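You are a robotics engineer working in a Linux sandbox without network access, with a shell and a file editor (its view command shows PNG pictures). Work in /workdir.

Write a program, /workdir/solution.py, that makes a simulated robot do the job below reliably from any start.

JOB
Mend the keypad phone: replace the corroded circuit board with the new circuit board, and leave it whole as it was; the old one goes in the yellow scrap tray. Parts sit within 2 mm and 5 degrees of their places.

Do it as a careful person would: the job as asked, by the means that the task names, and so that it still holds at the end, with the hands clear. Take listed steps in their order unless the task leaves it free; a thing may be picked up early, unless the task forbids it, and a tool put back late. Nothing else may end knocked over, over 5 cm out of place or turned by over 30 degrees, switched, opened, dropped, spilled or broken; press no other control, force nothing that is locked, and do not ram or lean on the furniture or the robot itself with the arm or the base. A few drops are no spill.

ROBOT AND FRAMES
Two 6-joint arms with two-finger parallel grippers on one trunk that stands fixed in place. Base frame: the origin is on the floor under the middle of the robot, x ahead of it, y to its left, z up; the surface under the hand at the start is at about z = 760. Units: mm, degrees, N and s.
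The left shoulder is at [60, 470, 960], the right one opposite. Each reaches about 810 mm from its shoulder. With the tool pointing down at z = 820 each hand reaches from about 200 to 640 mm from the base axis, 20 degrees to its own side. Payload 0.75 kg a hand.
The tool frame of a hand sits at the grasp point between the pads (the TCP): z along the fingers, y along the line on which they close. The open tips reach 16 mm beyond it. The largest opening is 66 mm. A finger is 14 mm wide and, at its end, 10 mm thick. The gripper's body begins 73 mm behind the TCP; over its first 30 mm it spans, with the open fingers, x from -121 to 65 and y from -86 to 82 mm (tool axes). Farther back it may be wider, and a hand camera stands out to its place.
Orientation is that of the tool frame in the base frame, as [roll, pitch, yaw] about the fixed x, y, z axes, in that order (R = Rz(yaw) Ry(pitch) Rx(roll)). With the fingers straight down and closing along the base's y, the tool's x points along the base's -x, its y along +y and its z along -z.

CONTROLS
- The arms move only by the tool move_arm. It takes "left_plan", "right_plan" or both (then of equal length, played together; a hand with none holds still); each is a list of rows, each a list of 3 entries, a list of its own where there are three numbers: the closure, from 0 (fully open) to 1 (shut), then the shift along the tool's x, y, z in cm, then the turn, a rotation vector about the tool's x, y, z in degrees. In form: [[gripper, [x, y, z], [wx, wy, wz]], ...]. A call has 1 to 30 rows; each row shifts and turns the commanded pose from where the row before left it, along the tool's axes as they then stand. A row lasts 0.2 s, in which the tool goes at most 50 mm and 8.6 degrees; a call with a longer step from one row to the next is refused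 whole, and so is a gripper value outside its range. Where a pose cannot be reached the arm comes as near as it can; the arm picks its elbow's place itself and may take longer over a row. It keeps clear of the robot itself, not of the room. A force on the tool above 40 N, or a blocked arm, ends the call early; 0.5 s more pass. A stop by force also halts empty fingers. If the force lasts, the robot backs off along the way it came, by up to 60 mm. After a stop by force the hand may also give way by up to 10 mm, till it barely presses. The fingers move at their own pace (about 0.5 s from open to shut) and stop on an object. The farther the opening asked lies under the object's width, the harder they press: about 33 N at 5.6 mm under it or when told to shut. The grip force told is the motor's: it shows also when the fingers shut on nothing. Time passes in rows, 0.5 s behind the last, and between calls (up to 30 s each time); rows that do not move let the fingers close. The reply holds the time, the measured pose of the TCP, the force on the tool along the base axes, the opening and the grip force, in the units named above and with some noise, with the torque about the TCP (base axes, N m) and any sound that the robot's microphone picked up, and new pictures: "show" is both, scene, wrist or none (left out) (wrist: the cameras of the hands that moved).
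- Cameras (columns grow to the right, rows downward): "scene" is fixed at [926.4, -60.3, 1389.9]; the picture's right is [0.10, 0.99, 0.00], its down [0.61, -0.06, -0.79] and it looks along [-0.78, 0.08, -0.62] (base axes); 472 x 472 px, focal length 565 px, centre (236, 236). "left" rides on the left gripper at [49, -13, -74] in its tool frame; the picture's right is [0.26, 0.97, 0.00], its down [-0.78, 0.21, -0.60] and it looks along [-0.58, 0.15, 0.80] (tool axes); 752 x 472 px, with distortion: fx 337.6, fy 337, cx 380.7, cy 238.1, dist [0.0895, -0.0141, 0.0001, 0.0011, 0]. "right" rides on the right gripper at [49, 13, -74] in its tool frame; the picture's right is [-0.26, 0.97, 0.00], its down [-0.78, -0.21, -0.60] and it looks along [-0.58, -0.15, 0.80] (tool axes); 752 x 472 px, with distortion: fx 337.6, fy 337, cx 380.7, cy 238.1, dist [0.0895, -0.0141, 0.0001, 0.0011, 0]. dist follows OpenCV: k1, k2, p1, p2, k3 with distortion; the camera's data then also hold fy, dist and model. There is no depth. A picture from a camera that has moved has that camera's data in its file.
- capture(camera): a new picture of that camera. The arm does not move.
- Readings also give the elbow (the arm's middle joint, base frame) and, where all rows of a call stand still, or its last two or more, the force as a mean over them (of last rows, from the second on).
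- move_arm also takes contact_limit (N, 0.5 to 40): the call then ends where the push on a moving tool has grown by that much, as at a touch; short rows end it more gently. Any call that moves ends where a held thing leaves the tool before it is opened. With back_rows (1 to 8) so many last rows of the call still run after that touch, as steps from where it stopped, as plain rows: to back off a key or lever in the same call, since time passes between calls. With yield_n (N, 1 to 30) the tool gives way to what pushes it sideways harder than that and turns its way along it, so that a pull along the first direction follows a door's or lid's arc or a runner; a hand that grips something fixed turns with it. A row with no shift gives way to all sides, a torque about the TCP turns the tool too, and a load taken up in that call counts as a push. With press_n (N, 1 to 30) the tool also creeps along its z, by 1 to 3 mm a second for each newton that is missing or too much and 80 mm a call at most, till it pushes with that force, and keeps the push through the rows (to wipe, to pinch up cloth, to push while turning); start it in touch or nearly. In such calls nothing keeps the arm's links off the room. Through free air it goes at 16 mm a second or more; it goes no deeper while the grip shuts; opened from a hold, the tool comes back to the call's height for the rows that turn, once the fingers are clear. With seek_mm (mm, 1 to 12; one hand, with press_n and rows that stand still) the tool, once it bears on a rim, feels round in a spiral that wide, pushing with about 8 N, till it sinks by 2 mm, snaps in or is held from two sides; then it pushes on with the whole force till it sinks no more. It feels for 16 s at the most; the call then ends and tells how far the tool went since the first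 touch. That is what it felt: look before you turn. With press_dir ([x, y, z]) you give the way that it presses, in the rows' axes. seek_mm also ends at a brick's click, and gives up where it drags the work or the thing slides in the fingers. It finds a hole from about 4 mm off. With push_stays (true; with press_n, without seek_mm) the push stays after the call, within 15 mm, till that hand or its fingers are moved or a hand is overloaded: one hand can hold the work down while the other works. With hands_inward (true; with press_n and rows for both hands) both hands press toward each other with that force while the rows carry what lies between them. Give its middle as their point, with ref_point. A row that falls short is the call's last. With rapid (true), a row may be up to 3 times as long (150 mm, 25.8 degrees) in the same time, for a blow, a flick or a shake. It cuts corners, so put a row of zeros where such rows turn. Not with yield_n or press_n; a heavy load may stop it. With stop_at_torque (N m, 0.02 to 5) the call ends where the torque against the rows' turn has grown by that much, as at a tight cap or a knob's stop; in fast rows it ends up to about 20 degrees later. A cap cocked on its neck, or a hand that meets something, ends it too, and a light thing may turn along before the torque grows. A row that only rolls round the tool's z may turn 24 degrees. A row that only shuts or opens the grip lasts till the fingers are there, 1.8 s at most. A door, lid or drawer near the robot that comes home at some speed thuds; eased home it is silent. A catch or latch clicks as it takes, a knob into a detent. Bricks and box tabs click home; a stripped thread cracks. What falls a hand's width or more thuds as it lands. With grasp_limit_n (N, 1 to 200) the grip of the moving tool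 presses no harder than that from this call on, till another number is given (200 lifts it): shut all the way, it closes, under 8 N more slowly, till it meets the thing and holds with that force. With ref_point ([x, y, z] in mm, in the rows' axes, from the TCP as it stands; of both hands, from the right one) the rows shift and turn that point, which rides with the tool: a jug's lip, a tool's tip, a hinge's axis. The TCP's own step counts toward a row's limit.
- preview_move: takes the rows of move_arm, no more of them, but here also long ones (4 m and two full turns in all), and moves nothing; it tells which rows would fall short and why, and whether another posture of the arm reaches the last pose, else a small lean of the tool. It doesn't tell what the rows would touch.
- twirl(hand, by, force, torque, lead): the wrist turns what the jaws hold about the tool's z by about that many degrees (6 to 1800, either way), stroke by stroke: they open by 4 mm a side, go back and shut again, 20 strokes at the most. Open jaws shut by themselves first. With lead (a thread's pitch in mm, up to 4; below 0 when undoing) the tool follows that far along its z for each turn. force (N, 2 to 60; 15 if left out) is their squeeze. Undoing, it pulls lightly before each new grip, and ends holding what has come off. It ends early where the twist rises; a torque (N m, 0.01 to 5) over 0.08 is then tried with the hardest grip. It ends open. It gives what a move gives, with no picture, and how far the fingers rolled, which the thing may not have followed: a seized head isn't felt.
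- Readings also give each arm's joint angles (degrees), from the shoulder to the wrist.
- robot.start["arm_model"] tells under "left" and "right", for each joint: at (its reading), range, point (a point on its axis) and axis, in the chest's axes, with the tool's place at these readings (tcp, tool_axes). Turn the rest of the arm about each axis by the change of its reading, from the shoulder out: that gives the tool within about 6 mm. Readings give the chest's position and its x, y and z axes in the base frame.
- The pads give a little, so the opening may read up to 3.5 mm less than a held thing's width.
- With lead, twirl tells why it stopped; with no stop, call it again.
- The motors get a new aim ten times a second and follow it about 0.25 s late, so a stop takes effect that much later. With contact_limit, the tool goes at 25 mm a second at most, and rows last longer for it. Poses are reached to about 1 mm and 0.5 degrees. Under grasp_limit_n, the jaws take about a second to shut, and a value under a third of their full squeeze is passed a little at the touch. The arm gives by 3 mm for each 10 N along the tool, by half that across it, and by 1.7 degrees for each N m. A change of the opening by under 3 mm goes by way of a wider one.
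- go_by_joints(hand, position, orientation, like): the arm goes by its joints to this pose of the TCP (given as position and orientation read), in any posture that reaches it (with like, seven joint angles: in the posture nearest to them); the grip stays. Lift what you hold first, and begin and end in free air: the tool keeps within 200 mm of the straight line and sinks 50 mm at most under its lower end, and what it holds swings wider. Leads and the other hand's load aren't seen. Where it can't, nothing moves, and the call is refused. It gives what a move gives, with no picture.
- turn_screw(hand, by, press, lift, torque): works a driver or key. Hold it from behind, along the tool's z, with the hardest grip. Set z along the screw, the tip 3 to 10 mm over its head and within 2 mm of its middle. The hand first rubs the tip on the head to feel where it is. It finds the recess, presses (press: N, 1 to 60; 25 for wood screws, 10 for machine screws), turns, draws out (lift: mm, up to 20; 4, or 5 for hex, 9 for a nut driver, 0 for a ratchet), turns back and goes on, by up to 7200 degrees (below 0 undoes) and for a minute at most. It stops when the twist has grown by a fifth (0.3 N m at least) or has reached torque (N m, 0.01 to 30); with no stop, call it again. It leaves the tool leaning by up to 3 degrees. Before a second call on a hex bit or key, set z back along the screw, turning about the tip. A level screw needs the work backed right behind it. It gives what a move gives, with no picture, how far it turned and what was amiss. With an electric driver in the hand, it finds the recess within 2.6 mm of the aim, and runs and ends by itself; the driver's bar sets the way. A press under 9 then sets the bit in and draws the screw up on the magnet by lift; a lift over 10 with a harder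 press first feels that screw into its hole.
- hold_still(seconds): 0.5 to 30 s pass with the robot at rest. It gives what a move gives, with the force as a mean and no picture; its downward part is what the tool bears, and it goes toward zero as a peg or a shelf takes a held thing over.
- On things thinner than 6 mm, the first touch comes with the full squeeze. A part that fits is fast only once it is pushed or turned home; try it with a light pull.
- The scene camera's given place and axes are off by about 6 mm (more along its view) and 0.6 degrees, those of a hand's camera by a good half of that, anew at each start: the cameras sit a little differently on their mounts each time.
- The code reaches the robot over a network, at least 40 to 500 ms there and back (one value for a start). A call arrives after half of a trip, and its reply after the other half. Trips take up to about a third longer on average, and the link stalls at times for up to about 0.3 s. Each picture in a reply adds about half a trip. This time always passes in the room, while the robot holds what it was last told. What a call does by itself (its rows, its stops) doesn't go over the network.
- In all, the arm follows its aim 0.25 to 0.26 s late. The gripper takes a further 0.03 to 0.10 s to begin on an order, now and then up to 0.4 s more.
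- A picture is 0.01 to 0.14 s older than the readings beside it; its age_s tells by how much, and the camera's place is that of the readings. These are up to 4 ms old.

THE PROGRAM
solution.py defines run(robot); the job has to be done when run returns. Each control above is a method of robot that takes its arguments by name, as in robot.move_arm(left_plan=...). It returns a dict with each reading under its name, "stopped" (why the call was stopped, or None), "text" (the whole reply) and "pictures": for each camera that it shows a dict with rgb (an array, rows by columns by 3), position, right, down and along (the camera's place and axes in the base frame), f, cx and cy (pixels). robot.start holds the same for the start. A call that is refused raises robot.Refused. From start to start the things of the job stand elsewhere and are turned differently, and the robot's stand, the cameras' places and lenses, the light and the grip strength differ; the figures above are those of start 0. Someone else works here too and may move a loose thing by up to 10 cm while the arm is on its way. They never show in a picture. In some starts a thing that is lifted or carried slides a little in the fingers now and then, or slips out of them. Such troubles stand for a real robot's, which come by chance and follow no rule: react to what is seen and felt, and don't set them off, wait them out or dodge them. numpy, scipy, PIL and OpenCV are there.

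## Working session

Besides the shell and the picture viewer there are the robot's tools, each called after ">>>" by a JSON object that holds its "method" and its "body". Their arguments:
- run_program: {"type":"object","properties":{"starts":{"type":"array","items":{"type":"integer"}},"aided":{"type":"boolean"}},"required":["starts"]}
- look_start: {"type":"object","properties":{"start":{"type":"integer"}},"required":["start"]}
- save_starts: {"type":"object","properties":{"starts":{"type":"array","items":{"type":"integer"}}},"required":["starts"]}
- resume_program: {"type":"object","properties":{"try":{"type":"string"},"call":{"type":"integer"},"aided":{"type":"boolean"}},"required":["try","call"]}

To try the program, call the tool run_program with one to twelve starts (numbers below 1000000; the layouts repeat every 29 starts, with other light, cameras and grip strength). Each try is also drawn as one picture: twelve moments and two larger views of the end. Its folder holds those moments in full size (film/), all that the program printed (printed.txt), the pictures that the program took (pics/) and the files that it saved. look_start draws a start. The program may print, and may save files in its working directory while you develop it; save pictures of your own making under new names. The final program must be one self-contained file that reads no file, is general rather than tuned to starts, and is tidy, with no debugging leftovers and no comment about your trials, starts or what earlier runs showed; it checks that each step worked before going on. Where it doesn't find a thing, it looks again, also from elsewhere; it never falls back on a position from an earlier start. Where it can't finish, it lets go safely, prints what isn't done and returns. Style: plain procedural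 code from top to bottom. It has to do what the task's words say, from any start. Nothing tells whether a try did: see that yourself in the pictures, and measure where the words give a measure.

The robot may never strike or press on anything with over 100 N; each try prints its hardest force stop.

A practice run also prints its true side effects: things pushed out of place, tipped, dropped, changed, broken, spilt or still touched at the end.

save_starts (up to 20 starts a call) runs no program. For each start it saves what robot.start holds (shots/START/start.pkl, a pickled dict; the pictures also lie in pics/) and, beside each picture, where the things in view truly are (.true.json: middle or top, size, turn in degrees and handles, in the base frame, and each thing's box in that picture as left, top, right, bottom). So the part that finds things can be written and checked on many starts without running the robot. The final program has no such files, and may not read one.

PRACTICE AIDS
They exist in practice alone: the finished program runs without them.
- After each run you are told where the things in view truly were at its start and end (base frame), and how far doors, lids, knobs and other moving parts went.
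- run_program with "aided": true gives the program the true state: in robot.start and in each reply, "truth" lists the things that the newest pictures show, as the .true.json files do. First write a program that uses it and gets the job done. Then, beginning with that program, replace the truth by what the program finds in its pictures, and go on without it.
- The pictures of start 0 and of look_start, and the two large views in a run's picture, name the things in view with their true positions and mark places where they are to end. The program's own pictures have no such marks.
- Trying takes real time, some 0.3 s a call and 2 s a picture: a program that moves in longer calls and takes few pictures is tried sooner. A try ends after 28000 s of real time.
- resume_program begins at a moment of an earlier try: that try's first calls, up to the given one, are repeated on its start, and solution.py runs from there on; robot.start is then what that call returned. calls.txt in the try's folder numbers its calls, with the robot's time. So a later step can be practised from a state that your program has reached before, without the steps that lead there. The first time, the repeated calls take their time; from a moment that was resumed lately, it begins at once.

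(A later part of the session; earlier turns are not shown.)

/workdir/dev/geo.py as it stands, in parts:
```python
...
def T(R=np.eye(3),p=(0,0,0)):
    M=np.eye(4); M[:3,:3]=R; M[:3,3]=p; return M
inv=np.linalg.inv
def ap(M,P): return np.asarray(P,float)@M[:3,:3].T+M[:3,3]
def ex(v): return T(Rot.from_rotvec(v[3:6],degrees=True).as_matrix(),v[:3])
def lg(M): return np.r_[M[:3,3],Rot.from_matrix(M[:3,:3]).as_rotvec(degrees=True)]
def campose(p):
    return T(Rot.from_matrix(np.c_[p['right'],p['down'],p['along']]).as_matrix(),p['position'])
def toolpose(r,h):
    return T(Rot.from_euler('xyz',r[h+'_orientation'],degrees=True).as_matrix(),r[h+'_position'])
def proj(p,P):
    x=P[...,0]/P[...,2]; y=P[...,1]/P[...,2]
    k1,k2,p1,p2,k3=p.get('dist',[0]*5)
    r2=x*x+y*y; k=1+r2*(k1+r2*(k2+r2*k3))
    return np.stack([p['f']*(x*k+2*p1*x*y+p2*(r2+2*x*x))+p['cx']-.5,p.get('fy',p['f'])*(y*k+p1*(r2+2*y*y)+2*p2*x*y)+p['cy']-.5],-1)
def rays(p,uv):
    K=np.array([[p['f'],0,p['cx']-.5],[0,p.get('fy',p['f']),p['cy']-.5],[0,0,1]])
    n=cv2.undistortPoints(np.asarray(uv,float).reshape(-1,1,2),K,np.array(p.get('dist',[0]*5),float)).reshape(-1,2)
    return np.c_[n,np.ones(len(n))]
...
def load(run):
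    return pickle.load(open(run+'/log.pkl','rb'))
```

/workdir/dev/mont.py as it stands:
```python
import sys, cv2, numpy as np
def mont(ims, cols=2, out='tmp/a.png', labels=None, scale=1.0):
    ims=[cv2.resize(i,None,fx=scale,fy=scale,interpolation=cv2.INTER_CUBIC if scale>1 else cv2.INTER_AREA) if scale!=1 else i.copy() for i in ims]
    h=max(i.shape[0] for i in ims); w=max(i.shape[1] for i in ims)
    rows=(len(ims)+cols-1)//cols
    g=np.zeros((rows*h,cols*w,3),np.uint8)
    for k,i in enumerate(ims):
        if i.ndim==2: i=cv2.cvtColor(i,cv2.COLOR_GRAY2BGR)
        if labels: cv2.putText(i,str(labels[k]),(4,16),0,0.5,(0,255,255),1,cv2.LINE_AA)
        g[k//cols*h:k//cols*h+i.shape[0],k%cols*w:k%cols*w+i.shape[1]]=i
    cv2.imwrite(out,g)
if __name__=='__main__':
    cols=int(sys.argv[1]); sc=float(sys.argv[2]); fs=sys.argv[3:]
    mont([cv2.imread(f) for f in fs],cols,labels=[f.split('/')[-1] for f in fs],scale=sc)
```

View /workdir/tmp/a.png

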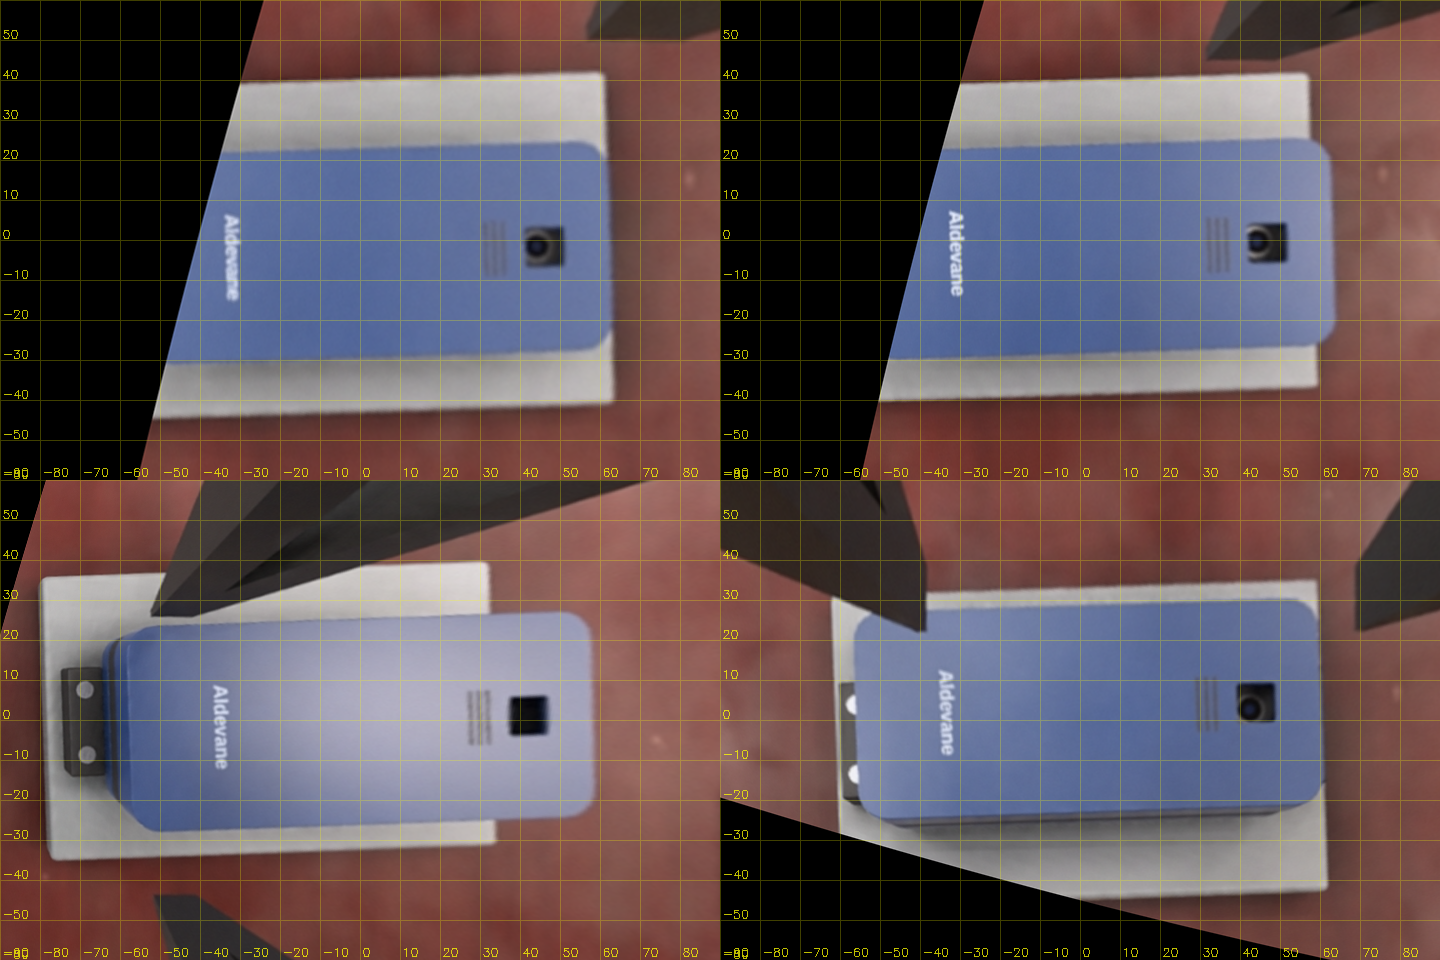

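```bash
cd /workdir; cat > dev/vis0.py <<'EOF'
from geo import *
from scipy.spatial import ConvexHull
from scipy.ndimage import gaussian_filter1d, maximum_filter1d

COL = dict(table=(135,80,76), plate=(190,190,190), plateside=(125,120,118), blue=(95,115,170), blueside=(65,78,118), dark=(58,56,54), black=(25,25,28),
           green=(75,160,100), shield=(225,225,222), steel=(175,175,182), finger=(45,43,42))
NAMES = list(COL)
RGB = np.array([COL[n] for n in NAMES], float)

def rect(x0,x1,y0,y1,r=0,n=4):
    if r==0: return np.array([[x1,y0],[x1,y1],[x0,y1],[x0,y0]],float)
    pts=[]
    for k,(cx,cy) in enumerate([(x1-r,y0+r),(x1-r,y1-r),(x0+r,y1-r),(x0+r,y0+r)]):
        a=np.radians(90*(k-1)+np.linspace(0,90,n+1))
        pts.append(np.c_[cx+r*np.cos(a),cy+r*np.sin(a)])
    return np.vstack(pts)
def disc(x,y,r,n=10):
    a=np.arange(n)*2*np.pi/n
    return np.c_[x+r*np.cos(a),y+r*np.sin(a)]
def prism(poly,z0,z1,top,side=None,step=2.5,use=True):
    e=np.roll(poly,-1,0)-poly; L=np.linalg.norm(e,axis=1); t=e/L[:,None]
    n=np.c_[t[:,1],-t[:,0],np.zeros(len(t))]
    planes=np.vstack([[0,0,1,z1],[0,0,-1,-z0],np.c_[n,(n[:,:2]*poly).sum(1)]])
    mats=np.array([NAMES.index(top)]+[NAMES.index(side or top)]*(len(t)+1))
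    P=[];D=[]
    for a,d,l in zip(poly,t,L):
        k=max(1,int(round(l/step)))
        q=a+np.outer((np.arange(k)+.5)*l/k,d)
        for z in ([z1,z0] if z1-z0>.5 else [z1]):
            P.append(np.c_[q,np.full(k,z)]); D.append(np.tile([d[0],d[1],0],(k,1)))
    P=np.vstack(P);D=np.vstack(D)
    if not use: P=P[:0];D=D[:0]
    return dict(planes=planes,mats=mats,P=P,D=D)
def hull(pts,mat):
    eq=np.unique(ConvexHull(pts).equations.round(6),axis=0)
    return dict(planes=np.c_[eq[:,:3],-eq[:,3]],mats=np.full(len(eq),NAMES.index(mat)),P=np.zeros((0,3)),D=np.zeros((0,3)))
def cast(bodies,d):
    depth=np.full(len(d),1e9); mat=np.zeros(len(d),int)
    for model,M in bodies:
        o=inv(M)[:3,3]; dd=d@M[:3,:3]
        for s in model:
            n=s['planes'][:,:3]; den=dd@n.T
            den[np.abs(den)<1e-9]=1e-9
            t=(s['planes'][:,3]-n@o)/den
            ti=np.where(den<0,t,-1e9); face=ti.argmax(1); tin=ti.max(1)
            hit=(tin<np.where(den>0,t,1e9).min(1))&(tin>0)&(tin<depth)
            depth[hit]=tin[hit]; mat[hit]=s['mats'][face[hit]]
    return depth,mat
W=np.array([[.58,.58,.58],[1.6,-1.6,0],[-.9,-.9,1.8]])
def samples(pic,model,M,others):
    P=np.vstack([s['P'] for s in model]); D=np.vstack([s['D'] for s in model])
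    idx=np.arange(len(P))
    Pc=ap(M,P); ok=(Pc[:,2]>15)&(np.hypot(Pc[:,0],Pc[:,1])<1.5*Pc[:,2])
    idx=idx[ok]; Pc=Pc[ok]
    uv=proj(pic,Pc); t=proj(pic,Pc+.1*D[idx]@M[:3,:3].T)-uv; t/=np.linalg.norm(t,axis=1)[:,None]+1e-12
    h,w=pic['rgb'].shape[:2]
    ok=(uv[:,0]>4)&(uv[:,0]<w-5)&(uv[:,1]>4)&(uv[:,1]<h-5)
    idx,Pc,uv,t=idx[ok],Pc[ok],uv[ok],t[ok]
    n=np.c_[-t[:,1],t[:,0]]
    if not len(idx): return idx,P[idx],uv,n,np.zeros((0,3))
    bodies=[(model,M)]+list(others)
    offs=(-2.2,-.3,.3,2.2)
    dep,mat=cast(bodies,rays(pic,np.vstack([uv+o*n for o in offs])))
    dep=dep.reshape(4,-1); mat=mat.reshape(4,-1)
    near=np.minimum(dep[1],dep[2])
    ok=(np.abs(near-Pc[:,2])<1.5)&(mat[1]!=mat[2])&(mat[0]==mat[1])&(mat[2]==mat[3])&(mat!=NAMES.index('finger')).all(0)
    return idx[ok],P[idx[ok]],uv[ok],n[ok],(RGB[mat[2]]-RGB[mat[1]])[ok]
def profiles(pic,uv,n,diff,R):
    s=np.arange(-R-3,R+3.01,.5); t=np.c_[n[:,1],-n[:,0]]
    img=pic['rgb'].astype(np.float32)
    I=0
    for a in (-1.5,0,1.5):
        q=(uv[:,None]+s[None,:,None]*n[:,None]+a*t[:,None]).astype(np.float32)
        I=I+cv2.remap(img,q[...,0],q[...,1],cv2.INTER_LINEAR,borderMode=cv2.BORDER_REPLICATE)/3
    g=gaussian_filter1d(I@W.T,1.6,axis=1,order=1)[:,6:-6]*2
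    w=diff@W.T; w/=np.linalg.norm(w,axis=1)[:,None]
    G=(g*w[:,None]).sum(2); mag=np.linalg.norm(g,axis=2)
    return s[6:-6],np.maximum(G,0)*np.clip(G/(mag+1e-6),0,1)**2
def peaks(s,G,centre,width):
    top=(G>=maximum_filter1d(G,3,axis=1))&(G>2.5); top[:,[0,-1]]=False
    sc=top*np.sqrt(G)*np.exp(-.5*((s[None]-centre[:,None])/width)**2)
    k=np.clip(sc.argmax(1),1,len(s)-2); i=np.arange(len(G))
    a,b,c=G[i,k-1],G[i,k],G[i,k+1]
    return s[k]+.25*(a-c)/np.minimum(a-2*b+c,-1e-6), sc.max(1)>1e-3
def jac(pic,M,A,P,n):
    uv=proj(pic,ap(M,P))
    return np.stack([((proj(pic,ap(M@A@ex(np.eye(6)[k]*.01)@inv(A),P))-uv)*n).sum(1)*100 for k in range(6)],1)
def fit(pic,model,M0,sigma,others=(),A=np.eye(4),reach=(24,8,4,3)):
    rng=np.random.default_rng(0); sigma=np.array(sigma,float); M=M0.copy()
    for R in reach:
        idx,P,uv,n,diff=samples(pic,model,M,others)
        if len(idx)<10: return None
        s,G=profiles(pic,uv,n,diff,R); J=jac(pic,M,A,P,n)
        now=lg(inv(A)@inv(M0)@M@A); d=np.zeros(6)
        if R>5:
            S=np.minimum(G,12)/12*(G>=maximum_filter1d(G,5,axis=1))
            cov=inv(np.diag(sigma**-2)+J.T@J/len(J)/(R/2)**2); i=np.arange(len(J))
            for blur in np.geomspace(R/5,1,5):
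                Sb=np.pad(np.minimum(gaussian_filter1d(S,2*blur,axis=1)*5*blur,1),((0,0),(1,1)))
                X=rng.multivariate_normal(d,cov,1200)
                k=np.clip(np.rint((X@J.T+R)*2).astype(int)+1,0,len(s)+1)
                sc=Sb[i,k].mean(1)-.005*(((X+now)/sigma)**2).sum(1)
                best=X[np.argsort(-sc)[:30]]; d=best.mean(0); cov=1.5*np.cov(best.T)+.05*cov
        for width in (2.,1.5,1.,1.):
            off,ok=peaks(s,G,J@d,width); e=off-J@d
            w=ok*np.clip(1-(e/(2*width))**2,0,1)**2
            H=(J.T*w)@J/4+np.diag(sigma**-2)
            d=np.linalg.solve(H,(J.T*w)@off/4-now/sigma**2)
        M=M@A@ex(d)@inv(A)
    e=off-J@d; good=ok&(np.abs(e)<1.2)
    return dict(M=M,q=good.mean(),n=int(good.sum()),sd=np.sqrt(np.diag(inv(H))),rms=np.sqrt((e[good]**2).mean()) if good.any() else 9,idx=idx,P=P,uv=uv+n*off[:,None],nrm=n,good=good,ok=ok,e=e)
def draw(pic,f,sc=2,crop=True):
    im=cv2.resize((255*(pic['rgb'][:,:,::-1]/255.)**.8).astype(np.uint8),None,fx=sc,fy=sc,interpolation=cv2.INTER_CUBIC)
    for ff in (f if isinstance(f,list) else [f]):
        if ff is None: continue
        uv=(proj(pic,ap(ff['M'],ff['P']))+.5)*sc-.5
        for q,g in zip(uv,ff['good']): cv2.circle(im,(int(q[0]*16),int(q[1]*16)),14,(0,255,0) if g else (0,0,255),-1,cv2.LINE_AA,4)
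    return im
EOF
cat > tmp/t2.py <<'EOF'
import sys; sys.path.insert(0,'/workdir/dev')
from vis0 import *
import time
def phone(q):
    return [prism(rect(-75,75,-48,48),0,q['pz'],'plate','plateside'),
      prism(rect(-59.5,59.5,-26.5,26.5,q['r']),q['cz0'],q['cz'],'blue','blueside'),
      prism(rect(-59,59,-26,26,q['r']),26,q['cz0'],'dark'),
      prism(rect(-59.5,59.5,-26.5,26.5,q['r']),18,26,'blue','blueside',use=False),
      prism(rect(q['w0'],q['w1'],-5,5),q['cz'],q['cz']+.01,'black'),
      prism(rect(-72,-59,-16,16),8,19,'dark',use=False)]
q=dict(pz=8,r=8,cz=42,cz0=33,w0=38,w1=48)
L=load('runs/004_start0')
ims=[]
for i in [2,3,4,5,6,8]:
    r=L[i][1]; p=r['pictures']['right']
    M0=inv(campose(p))@T(p=(350,-50,760))
    t0=time.time()
    f=fit(p,phone(q),M0,[8,8,6,3,3,3])
    true=T(p=(350,-50,760))@inv(f['M'])
    tool=toolpose(r,'right'); tt=true@inv(campose(p))@tool
    print(i,f['q'],f['n'],f['rms'],f['sd'],'true-read',tt[:3,3]-tool[:3,3],lg(tt@inv(tool))[3:],time.time()-t0)
    ims.append(draw(p,f,2)[:700,300:1200])
mont(ims,2)
EOF
python3 tmp/t2.py
```

```text
2 1.0 222 0.20979997198966882 [0.42 0.16 0.69 0.28 0.6  0.18] true-read [-2.04  4.25  1.38] [-0.36  0.62 -1.89] 0.14459896087646484
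3 1.0 222 0.3890520284851894 [0.35 0.12 0.41 0.22 0.48 0.16] true-read [-3.16  2.19  1.63] [ 0.06  0.88 -1.95] 0.1498429775238037
4 0.9103139013452914 203 0.53733544564369 [0.34 0.11 0.29 0.19 0.42 0.14] true-read [-2.65  1.83  1.28] [ 0.18  0.58 -2.1 ] 0.11649107933044434
5 0.7698630136986301 281 0.46670121334063086 [0.13 0.13 0.21 0.2  0.15 0.11] true-read [-2.88  2.    3.43] [ 0.79  0.55 -2.13] 0.26766157150268555
6 0.7175792507204611 249 0.5803297704795873 [0.29 0.24 0.29 0.24 0.44 0.28] true-read [-3.71 -3.56  5.72] [-0.9 -0.1 -2. ] 0.2546114921569824
8 0.9186046511627907 237 0.6435136034714475 [0.14 0.15 0.28 0.2  0.32 0.14] true-read [-2.4  -3.62  2.58] [-0.4  -0.03 -1.95] 0.1544785499572754
```

View /workdir/tmp/a.png

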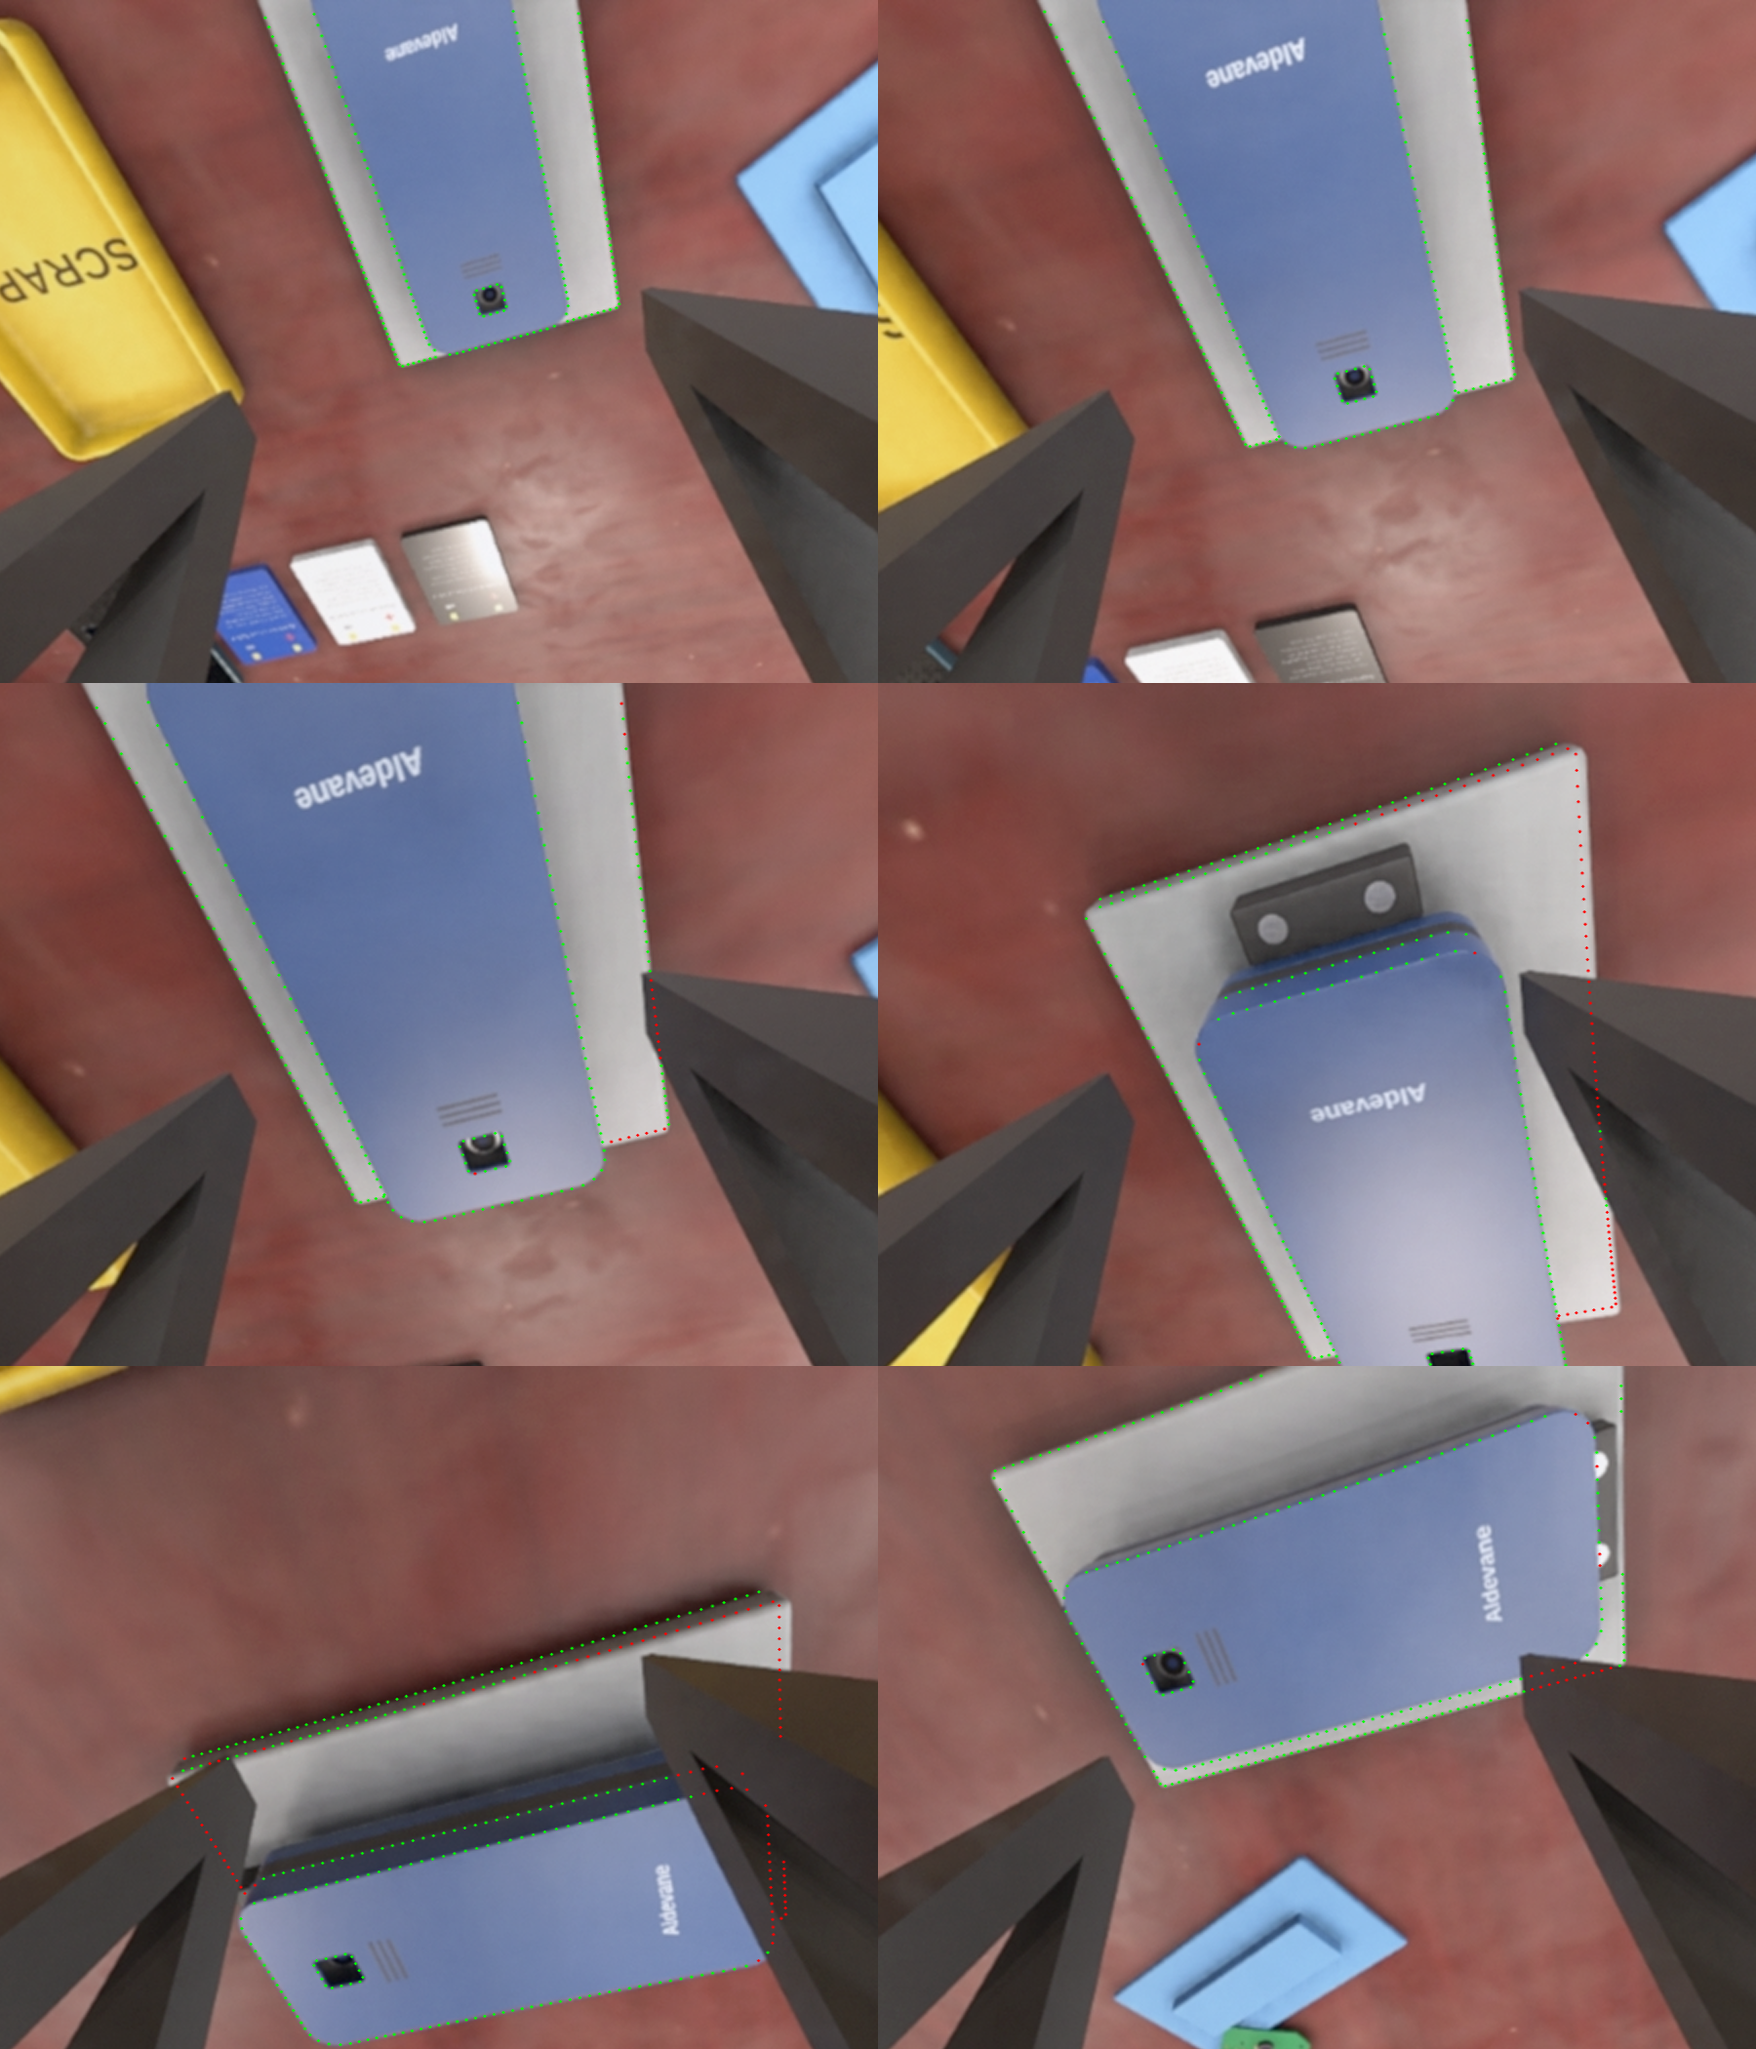

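```bash
cd /workdir; cat >> dev/vis0.py <<'EOF'

def calib(fn,q,free,views,iters=4,sigma=(5,5,5,3,3,3),reach=(4,3),psig=3.,verbose=True):
    """views: list of dict(pic,M,others, fn optional)"""
    q=dict(q)
    for it in range(iters):
        n=len(free); H=np.eye(n)/psig**2; b=np.zeros(n); fs=[]
        for v in views:
            g=v.get('fn',fn); model=g(q)
            f=fit(v['pic'],model,v['M'],sigma,v.get('others',()),reach=reach); fs.append(f)
            if f is None: continue
            v['M']=f['M']; w=f['ok']*np.clip(1-(f['e']/3)**2,0,1)**2
            uv=proj(v['pic'],ap(f['M'],f['P'])); e=((f['uv']-uv)*f['nrm']).sum(1)
            Jp=jac(v['pic'],f['M'],np.eye(4),f['P'],f['nrm']); Jq=[]
            for k in free:
                P=np.vstack([s['P'] for s in g({**q,k:q[k]+1e-5})])[f['idx']]
                Jq.append(((proj(v['pic'],ap(f['M'],P))-uv)*f['nrm']).sum(1)*1e5)
            Jq=np.array(Jq).T; Jq[np.abs(Jq)>100]=0
            Hp=inv((Jp.T*w)@Jp+np.diag(np.array(sigma,float)**-2)); X=(Jq.T*w)@Jp
            H+=(Jq.T*w)@Jq-X@Hp@X.T; b+=(Jq.T*w)@e-X@Hp@((Jp.T*w)@e)
        d=np.linalg.solve(H,b); sd=np.sqrt(np.diag(inv(H)))
        for k,x in zip(free,d): q[k]+=x
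    if verbose:
        print(', '.join(f'{k}={q[k]:.2f}({s:.2f})' for k,s in zip(free,sd)))
        print('q',np.array([f['q'] if f else 0 for f in fs]),'rms',np.array([f['rms'] if f else 0 for f in fs]))
    return q,fs
EOF
cat > tmp/t2.py <<'EOF'
import sys; sys.path.insert(0,'/workdir/dev')
from vis0 import *
def phone(q):
    return [prism(rect(-q['pl'],q['pl'],-q['pw'],q['pw']),0,q['pz'],'plate','plateside'),
      prism(rect(-59.5,59.5,-q['cw'],q['cw'],q['r']),q['cz0'],q['cz'],'blue','blueside'),
      prism(rect(-59,59,-26,26,q['r']),q['fz'],q['cz0'],'dark'),
      prism(rect(-59,59,-26,26,q['r']),q['sz'],q['fz'],'blue','blueside'),
      prism(rect(q['w0'],q['w1'],-q['ww'],q['ww']),q['cz'],q['cz']+.01,'black'),
      prism(rect(q['kx'],-59,-q['kw'],q['kw']),q['pz'],q['kz'],'dark'),
      prism(disc(q['sx'],q['sy'],q['sr']),q['kz'],q['kz']+.3,'steel'),
      prism(disc(q['sx'],-q['sy'],q['sr']),q['kz'],q['kz']+.3,'steel')]
q=dict(pz=11,pl=75,pw=48,cw=26.5,r=8,cz=42,cz0=33,w0=38,w1=48,ww=5,fz=26,sz=20,kx=-70,kw=16,kz=20,sx=-65.5,sy=10,sr=2.5)
L=load('runs/004_start0')
views=[]
for i in [2,3,4,5,6,7,8]:
    r=L[i][1]; p=r['pictures']['right']
    M0=inv(campose(p))@T(p=(350,-50,760))
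    f=fit(p,phone(q),M0,[8,8,6,3,3,3])
    views.append(dict(pic=p,M=f['M'],r=r))
q,fs=calib(phone,q,[k for k in q if k not in('cz',)],views,iters=10)
for v in views:
    p=v['pic']
    true=T(p=(350,-50,760))@inv(v['M'])
    tool=toolpose(v['r'],'right'); tt=true@inv(campose(p))@tool
    print('true-read',tt[:3,3]-tool[:3,3],lg(tt@inv(tool))[3:])
mont([draw(v['pic'],f,2)[:700,300:1200] for v,f in list(zip(views,fs))[3:]],2)
# finger tips
ims=[]
for k,(i,h) in enumerate([(2,'right'),(11,'left'),(12,'left'),(13,'left')]):
    im=L[i][1]['pictures'][h]['rgb'][:,:,::-1]
    print(L[i][1][h+'_opening'])
    im=cv2.resize((255*(im[120:270,220:540]/255.)**.5).astype(np.uint8),None,fx=4,fy=4,interpolation=cv2.INTER_CUBIC)
    for x in range(220,540,20): cv2.putText(im,str(x),((x-220)*4,12),0,.4,(0,255,255)); cv2.line(im,((x-220)*4+2,0),((x-220)*4+2,600),(0,200,200))
    for y in range(120,270,20): cv2.putText(im,str(y),(0,(y-120)*4),0,.4,(0,255,255)); cv2.line(im,(0,(y-120)*4+2),(1280,(y-120)*4+2),(0,200,200))
    ims.append(im)
mont(ims[:3],1,out='tmp/b.png')
EOF
python3 tmp/t2.py
```

```text
pz=10.66(0.08), pl=74.66(0.08), pw=47.59(0.07), cw=26.43(0.04), r=7.27(0.18), cz0=32.78(0.09), w0=37.94(0.13), w1=47.45(0.13), ww=4.93(0.08), fz=26.20(0.09), sz=21.13(0.33), kx=-69.65(0.10), kw=16.82(0.12), kz=21.68(0.24), sx=-64.92(0.11), sy=10.00(0.10), sr=2.78(0.08)
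q [1.   1.   0.95 0.94 0.75 0.57 0.93] rms [0.15 0.15 0.18 0.31 0.27 0.28 0.26]
true-read [-5.02  4.87  1.29] [-0.57 -0.36 -1.83]
true-read [-5.33  2.8   1.87] [-0.3  -0.09 -1.83]
true-read [-3.92  2.36  1.61] [-0.32 -0.04 -1.98]
true-read [-2.82  2.59  2.45] [-0.39  0.02 -2.04]
true-read [-3.01 -2.78  3.67] [-0.33 -0.2  -2.05]
true-read [-3.37 -3.22  1.24] [-0.13  0.43 -2.11]
true-read [-3.11 -4.47  3.18] [ 0.13 -0.36 -2.04]
65.9
66.3
0.3
45.8
```

View /workdir/tmp/b.png

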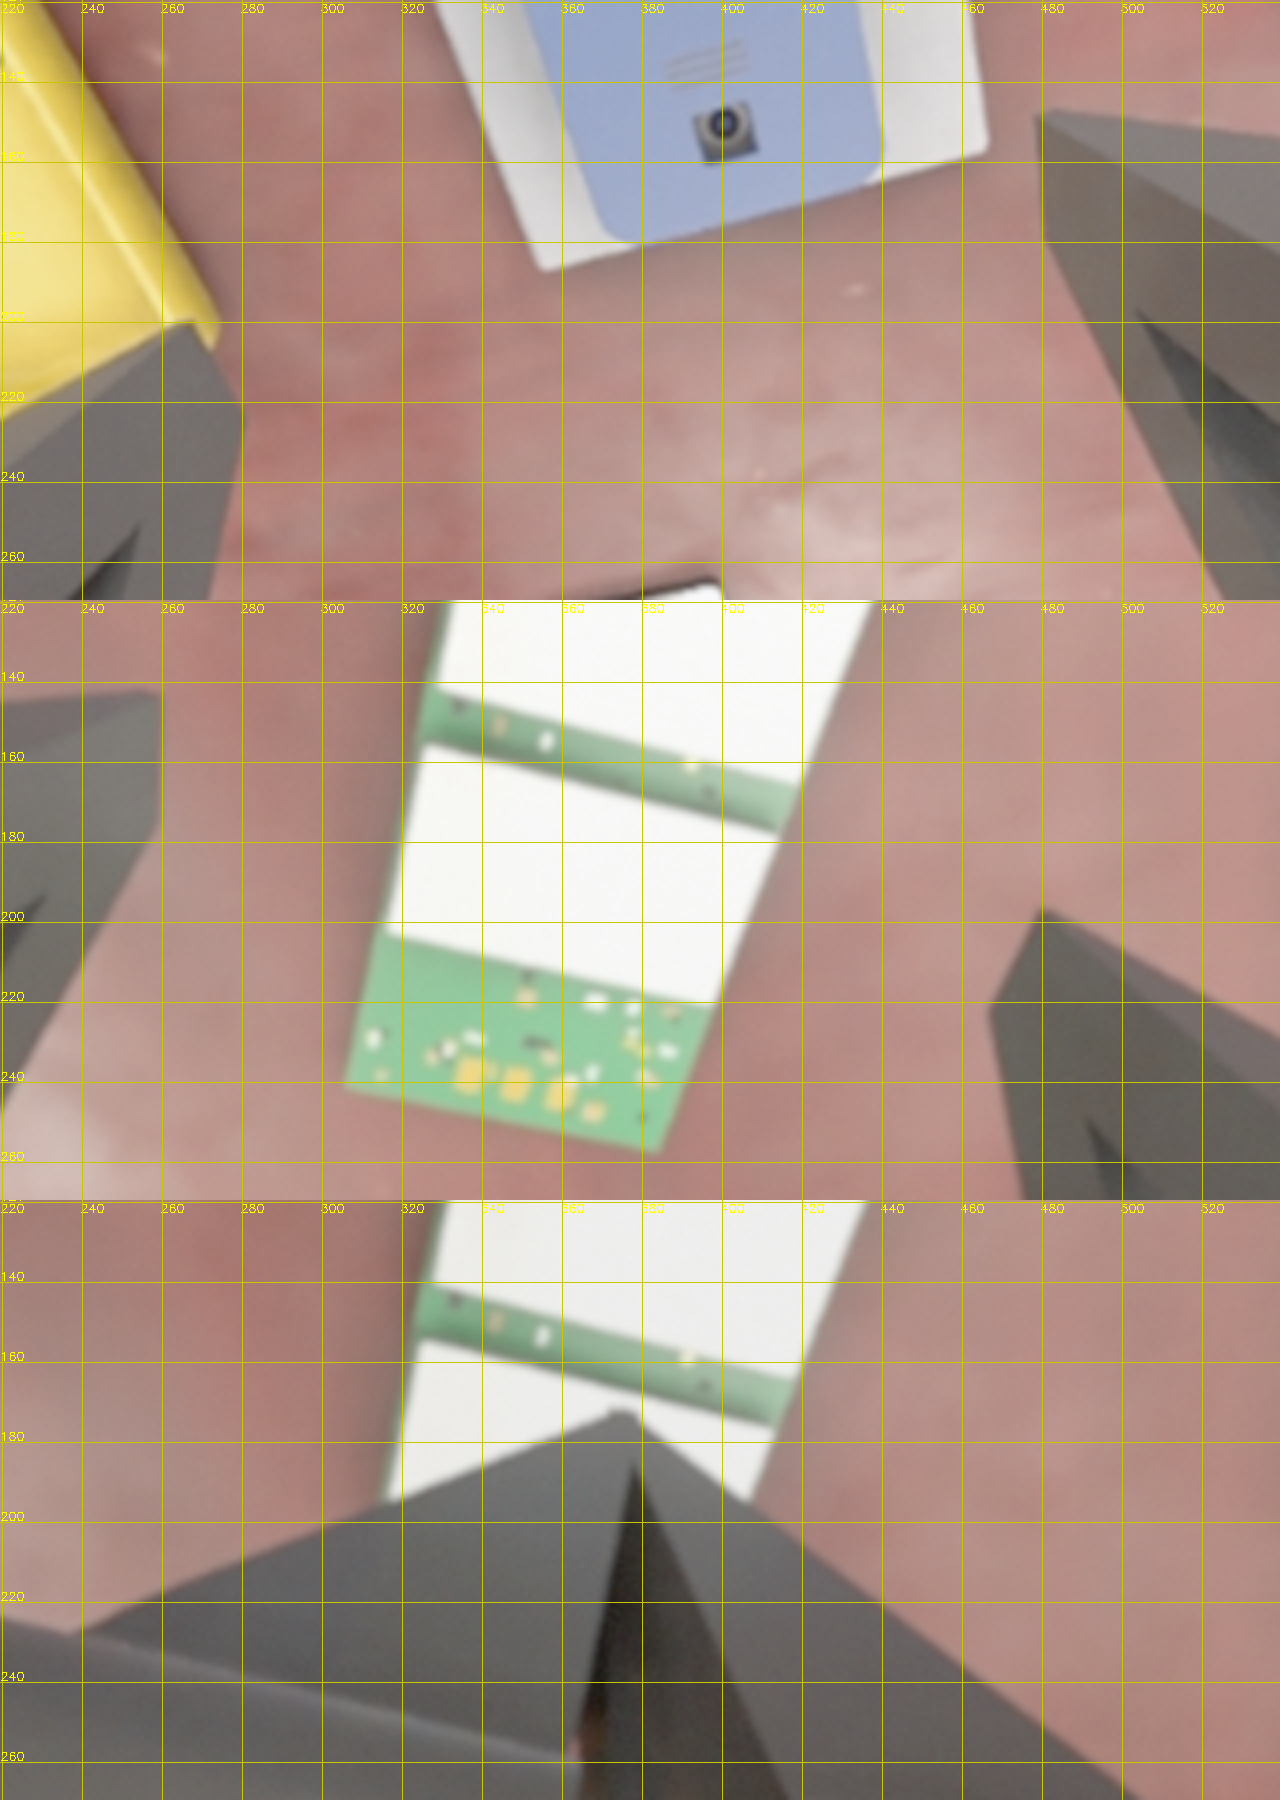

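```bash
cd /workdir; cat > tmp/t3.py <<'EOF'
import sys; sys.path.insert(0,'/workdir/dev')
from vis0 import *
L=load('runs/004_start0')
ms={'left':[],'right':[]}
for i in range(32):
    s=pickle.load(open(f'shots/{i}/start.pkl','rb'))
    for h in ms: ms[h].append(lg(inv(toolpose(s,h))@campose(s['pictures'][h])))
    p=s['pictures']['left']; p2=s['pictures']['right']
    if i<8: print(i,p['f'],p['fy'],p['cx'],p['cy'],p['dist'],p['rgb'].shape,p2['f'],ms['left'][-1],s['left_opening'],s['right_opening'],s['pictures']['scene'].keys())
for h in ms: print(h,np.mean(ms[h],0),np.std(ms[h],0)); print(ex(np.mean(ms[h],0)).round(4).tolist())
for h,i,pts in [('right',2,[[(267,199.5),(478,148)],[(281,224),(480.5,179.5)]]),('left',11,[[(259.5,143.5),(480,196.5)],[(259,177),(466.5,223)]])]:
    C=ex(np.mean(ms[h],0)); p=L[i][1]['pictures'][h]
    for a,b in pts:
        d=rays(p,[a,b])@C[:3,:3].T
        def res(x): 
            P=np.array([[x[0],x[1]-33,x[2]],[x[0],x[1]+33,x[2]]]); return (proj(p,ap(inv(C),P))-[a,b]).ravel()
        o=least_squares(res,[0,0,10]); print(h,o.x,o.fun)
ims=[]
for i in range(12):
    s=pickle.load(open(f'shots/{i}/start.pkl','rb'))
    ims.append(s['pictures']['left']['rgb'][:,:,::-1])
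mont(ims,3,scale=.8)
EOF
python3 tmp/t3.py
```

```text
0 337.6 337.0 380.7 238.1 [ 0.09 -0.01  0.    0.    0.  ] (472, 752, 3) 337.6 [ 50.22 -14.29 -73.64 -31.24 -24.09  72.39] 66.3 65.9 dict_keys(['position', 'right', 'down', 'along', 'f', 'cx', 'cy', 'age_s', 'rgb'])
1 337.6 337.0 380.7 238.1 [ 0.09 -0.01  0.    0.    0.  ] (472, 752, 3) 337.6 [ 47.89 -11.59 -71.85 -31.13 -23.93  72.31] 66.0 65.9 dict_keys(['position', 'right', 'down', 'along', 'f', 'cx', 'cy', 'age_s', 'rgb'])
2 337.6 337.0 380.7 238.1 [ 0.09 -0.01  0.    0.    0.  ] (472, 752, 3) 337.6 [ 48.15 -13.14 -73.32 -31.12 -23.96  72.4 ] 66.0 66.0 dict_keys(['position', 'right', 'down', 'along', 'f', 'cx', 'cy', 'age_s', 'rgb'])
3 337.6 337.0 380.7 238.1 [ 0.09 -0.01  0.    0.    0.  ] (472, 752, 3) 337.6 [ 47.54 -11.89 -72.97 -31.09 -24.07  72.48] 66.1 65.9 dict_keys(['position', 'right', 'down', 'along', 'f', 'cx', 'cy', 'age_s', 'rgb'])
4 337.6 337.0 380.7 238.1 [ 0.09 -0.01  0.    0.    0.  ] (472, 752, 3) 337.6 [ 47.35 -12.38 -73.98 -31.21 -24.03  72.58] 66.1 65.8 dict_keys(['position', 'right', 'down', 'along', 'f', 'cx', 'cy', 'age_s', 'rgb'])
5 337.6 337.0 380.7 238.1 [ 0.09 -0.01  0.    0.    0.  ] (472, 752, 3) 337.6 [ 48.74 -10.43 -73.39 -31.14 -24.1   72.55] 66.0 65.9 dict_keys(['position', 'right', 'down', 'along', 'f', 'cx', 'cy', 'age_s', 'rgb'])
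6 337.6 337.0 380.7 238.1 [ 0.09 -0.01  0.    0.    0.  ] (472, 752, 3) 337.6 [ 46.02 -13.1  -74.24 -31.08 -24.03  72.44] 66.1 66.2 dict_keys(['position', 'right', 'down', 'along', 'f', 'cx', 'cy', 'age_s', 'rgb'])
7 337.6 337.0 380.7 238.1 [ 0.09 -0.01  0.    0.    0.  ] (472, 752, 3) 337.6 [ 47.33 -12.61 -72.76 -31.23 -24.06  72.52] 65.8 66.0 dict_keys(['position', 'right', 'down', 'along', 'f', 'cx', 'cy', 'age_s', 'rgb'])
left [ 48.55 -12.85 -73.33 -31.16 -24.01  72.44] [1.03 0.99 0.94 0.08 0.09 0.09]
[[0.2558, -0.7755, -0.5772, 48.5506], [0.9667, 0.2054, 0.1525, -12.8524], [0.0003, -0.597, 0.8022, -73.3328], [0.0, 0.0, 0.0, 1.0]]
right [ 48.54  12.87 -73.34 -25.66 -33.36 100.8 ] [1.02 1.   0.89 0.09 0.1  0.07]
[[-0.2561, -0.7759, -0.5765, 48.5389], [0.9666, -0.2055, -0.1529, 12.8658], [0.0002, -0.5965, 0.8026, -73.344], [0.0, 0.0, 0.0, 1.0]]
right [ 4.87 -2.81 20.5 ] [-0.01 -0.04  0.01  0.03]
right [-5.36 -2.85 20.87] [ 0.14  0.63 -0.13 -0.57]
left [ 5.72 -2.92 18.02] [ 0.1  -0.38 -0.1   0.42]
left [-4.74 -2.71 18.33] [ 0.15 -0.66 -0.16  0.73]
```

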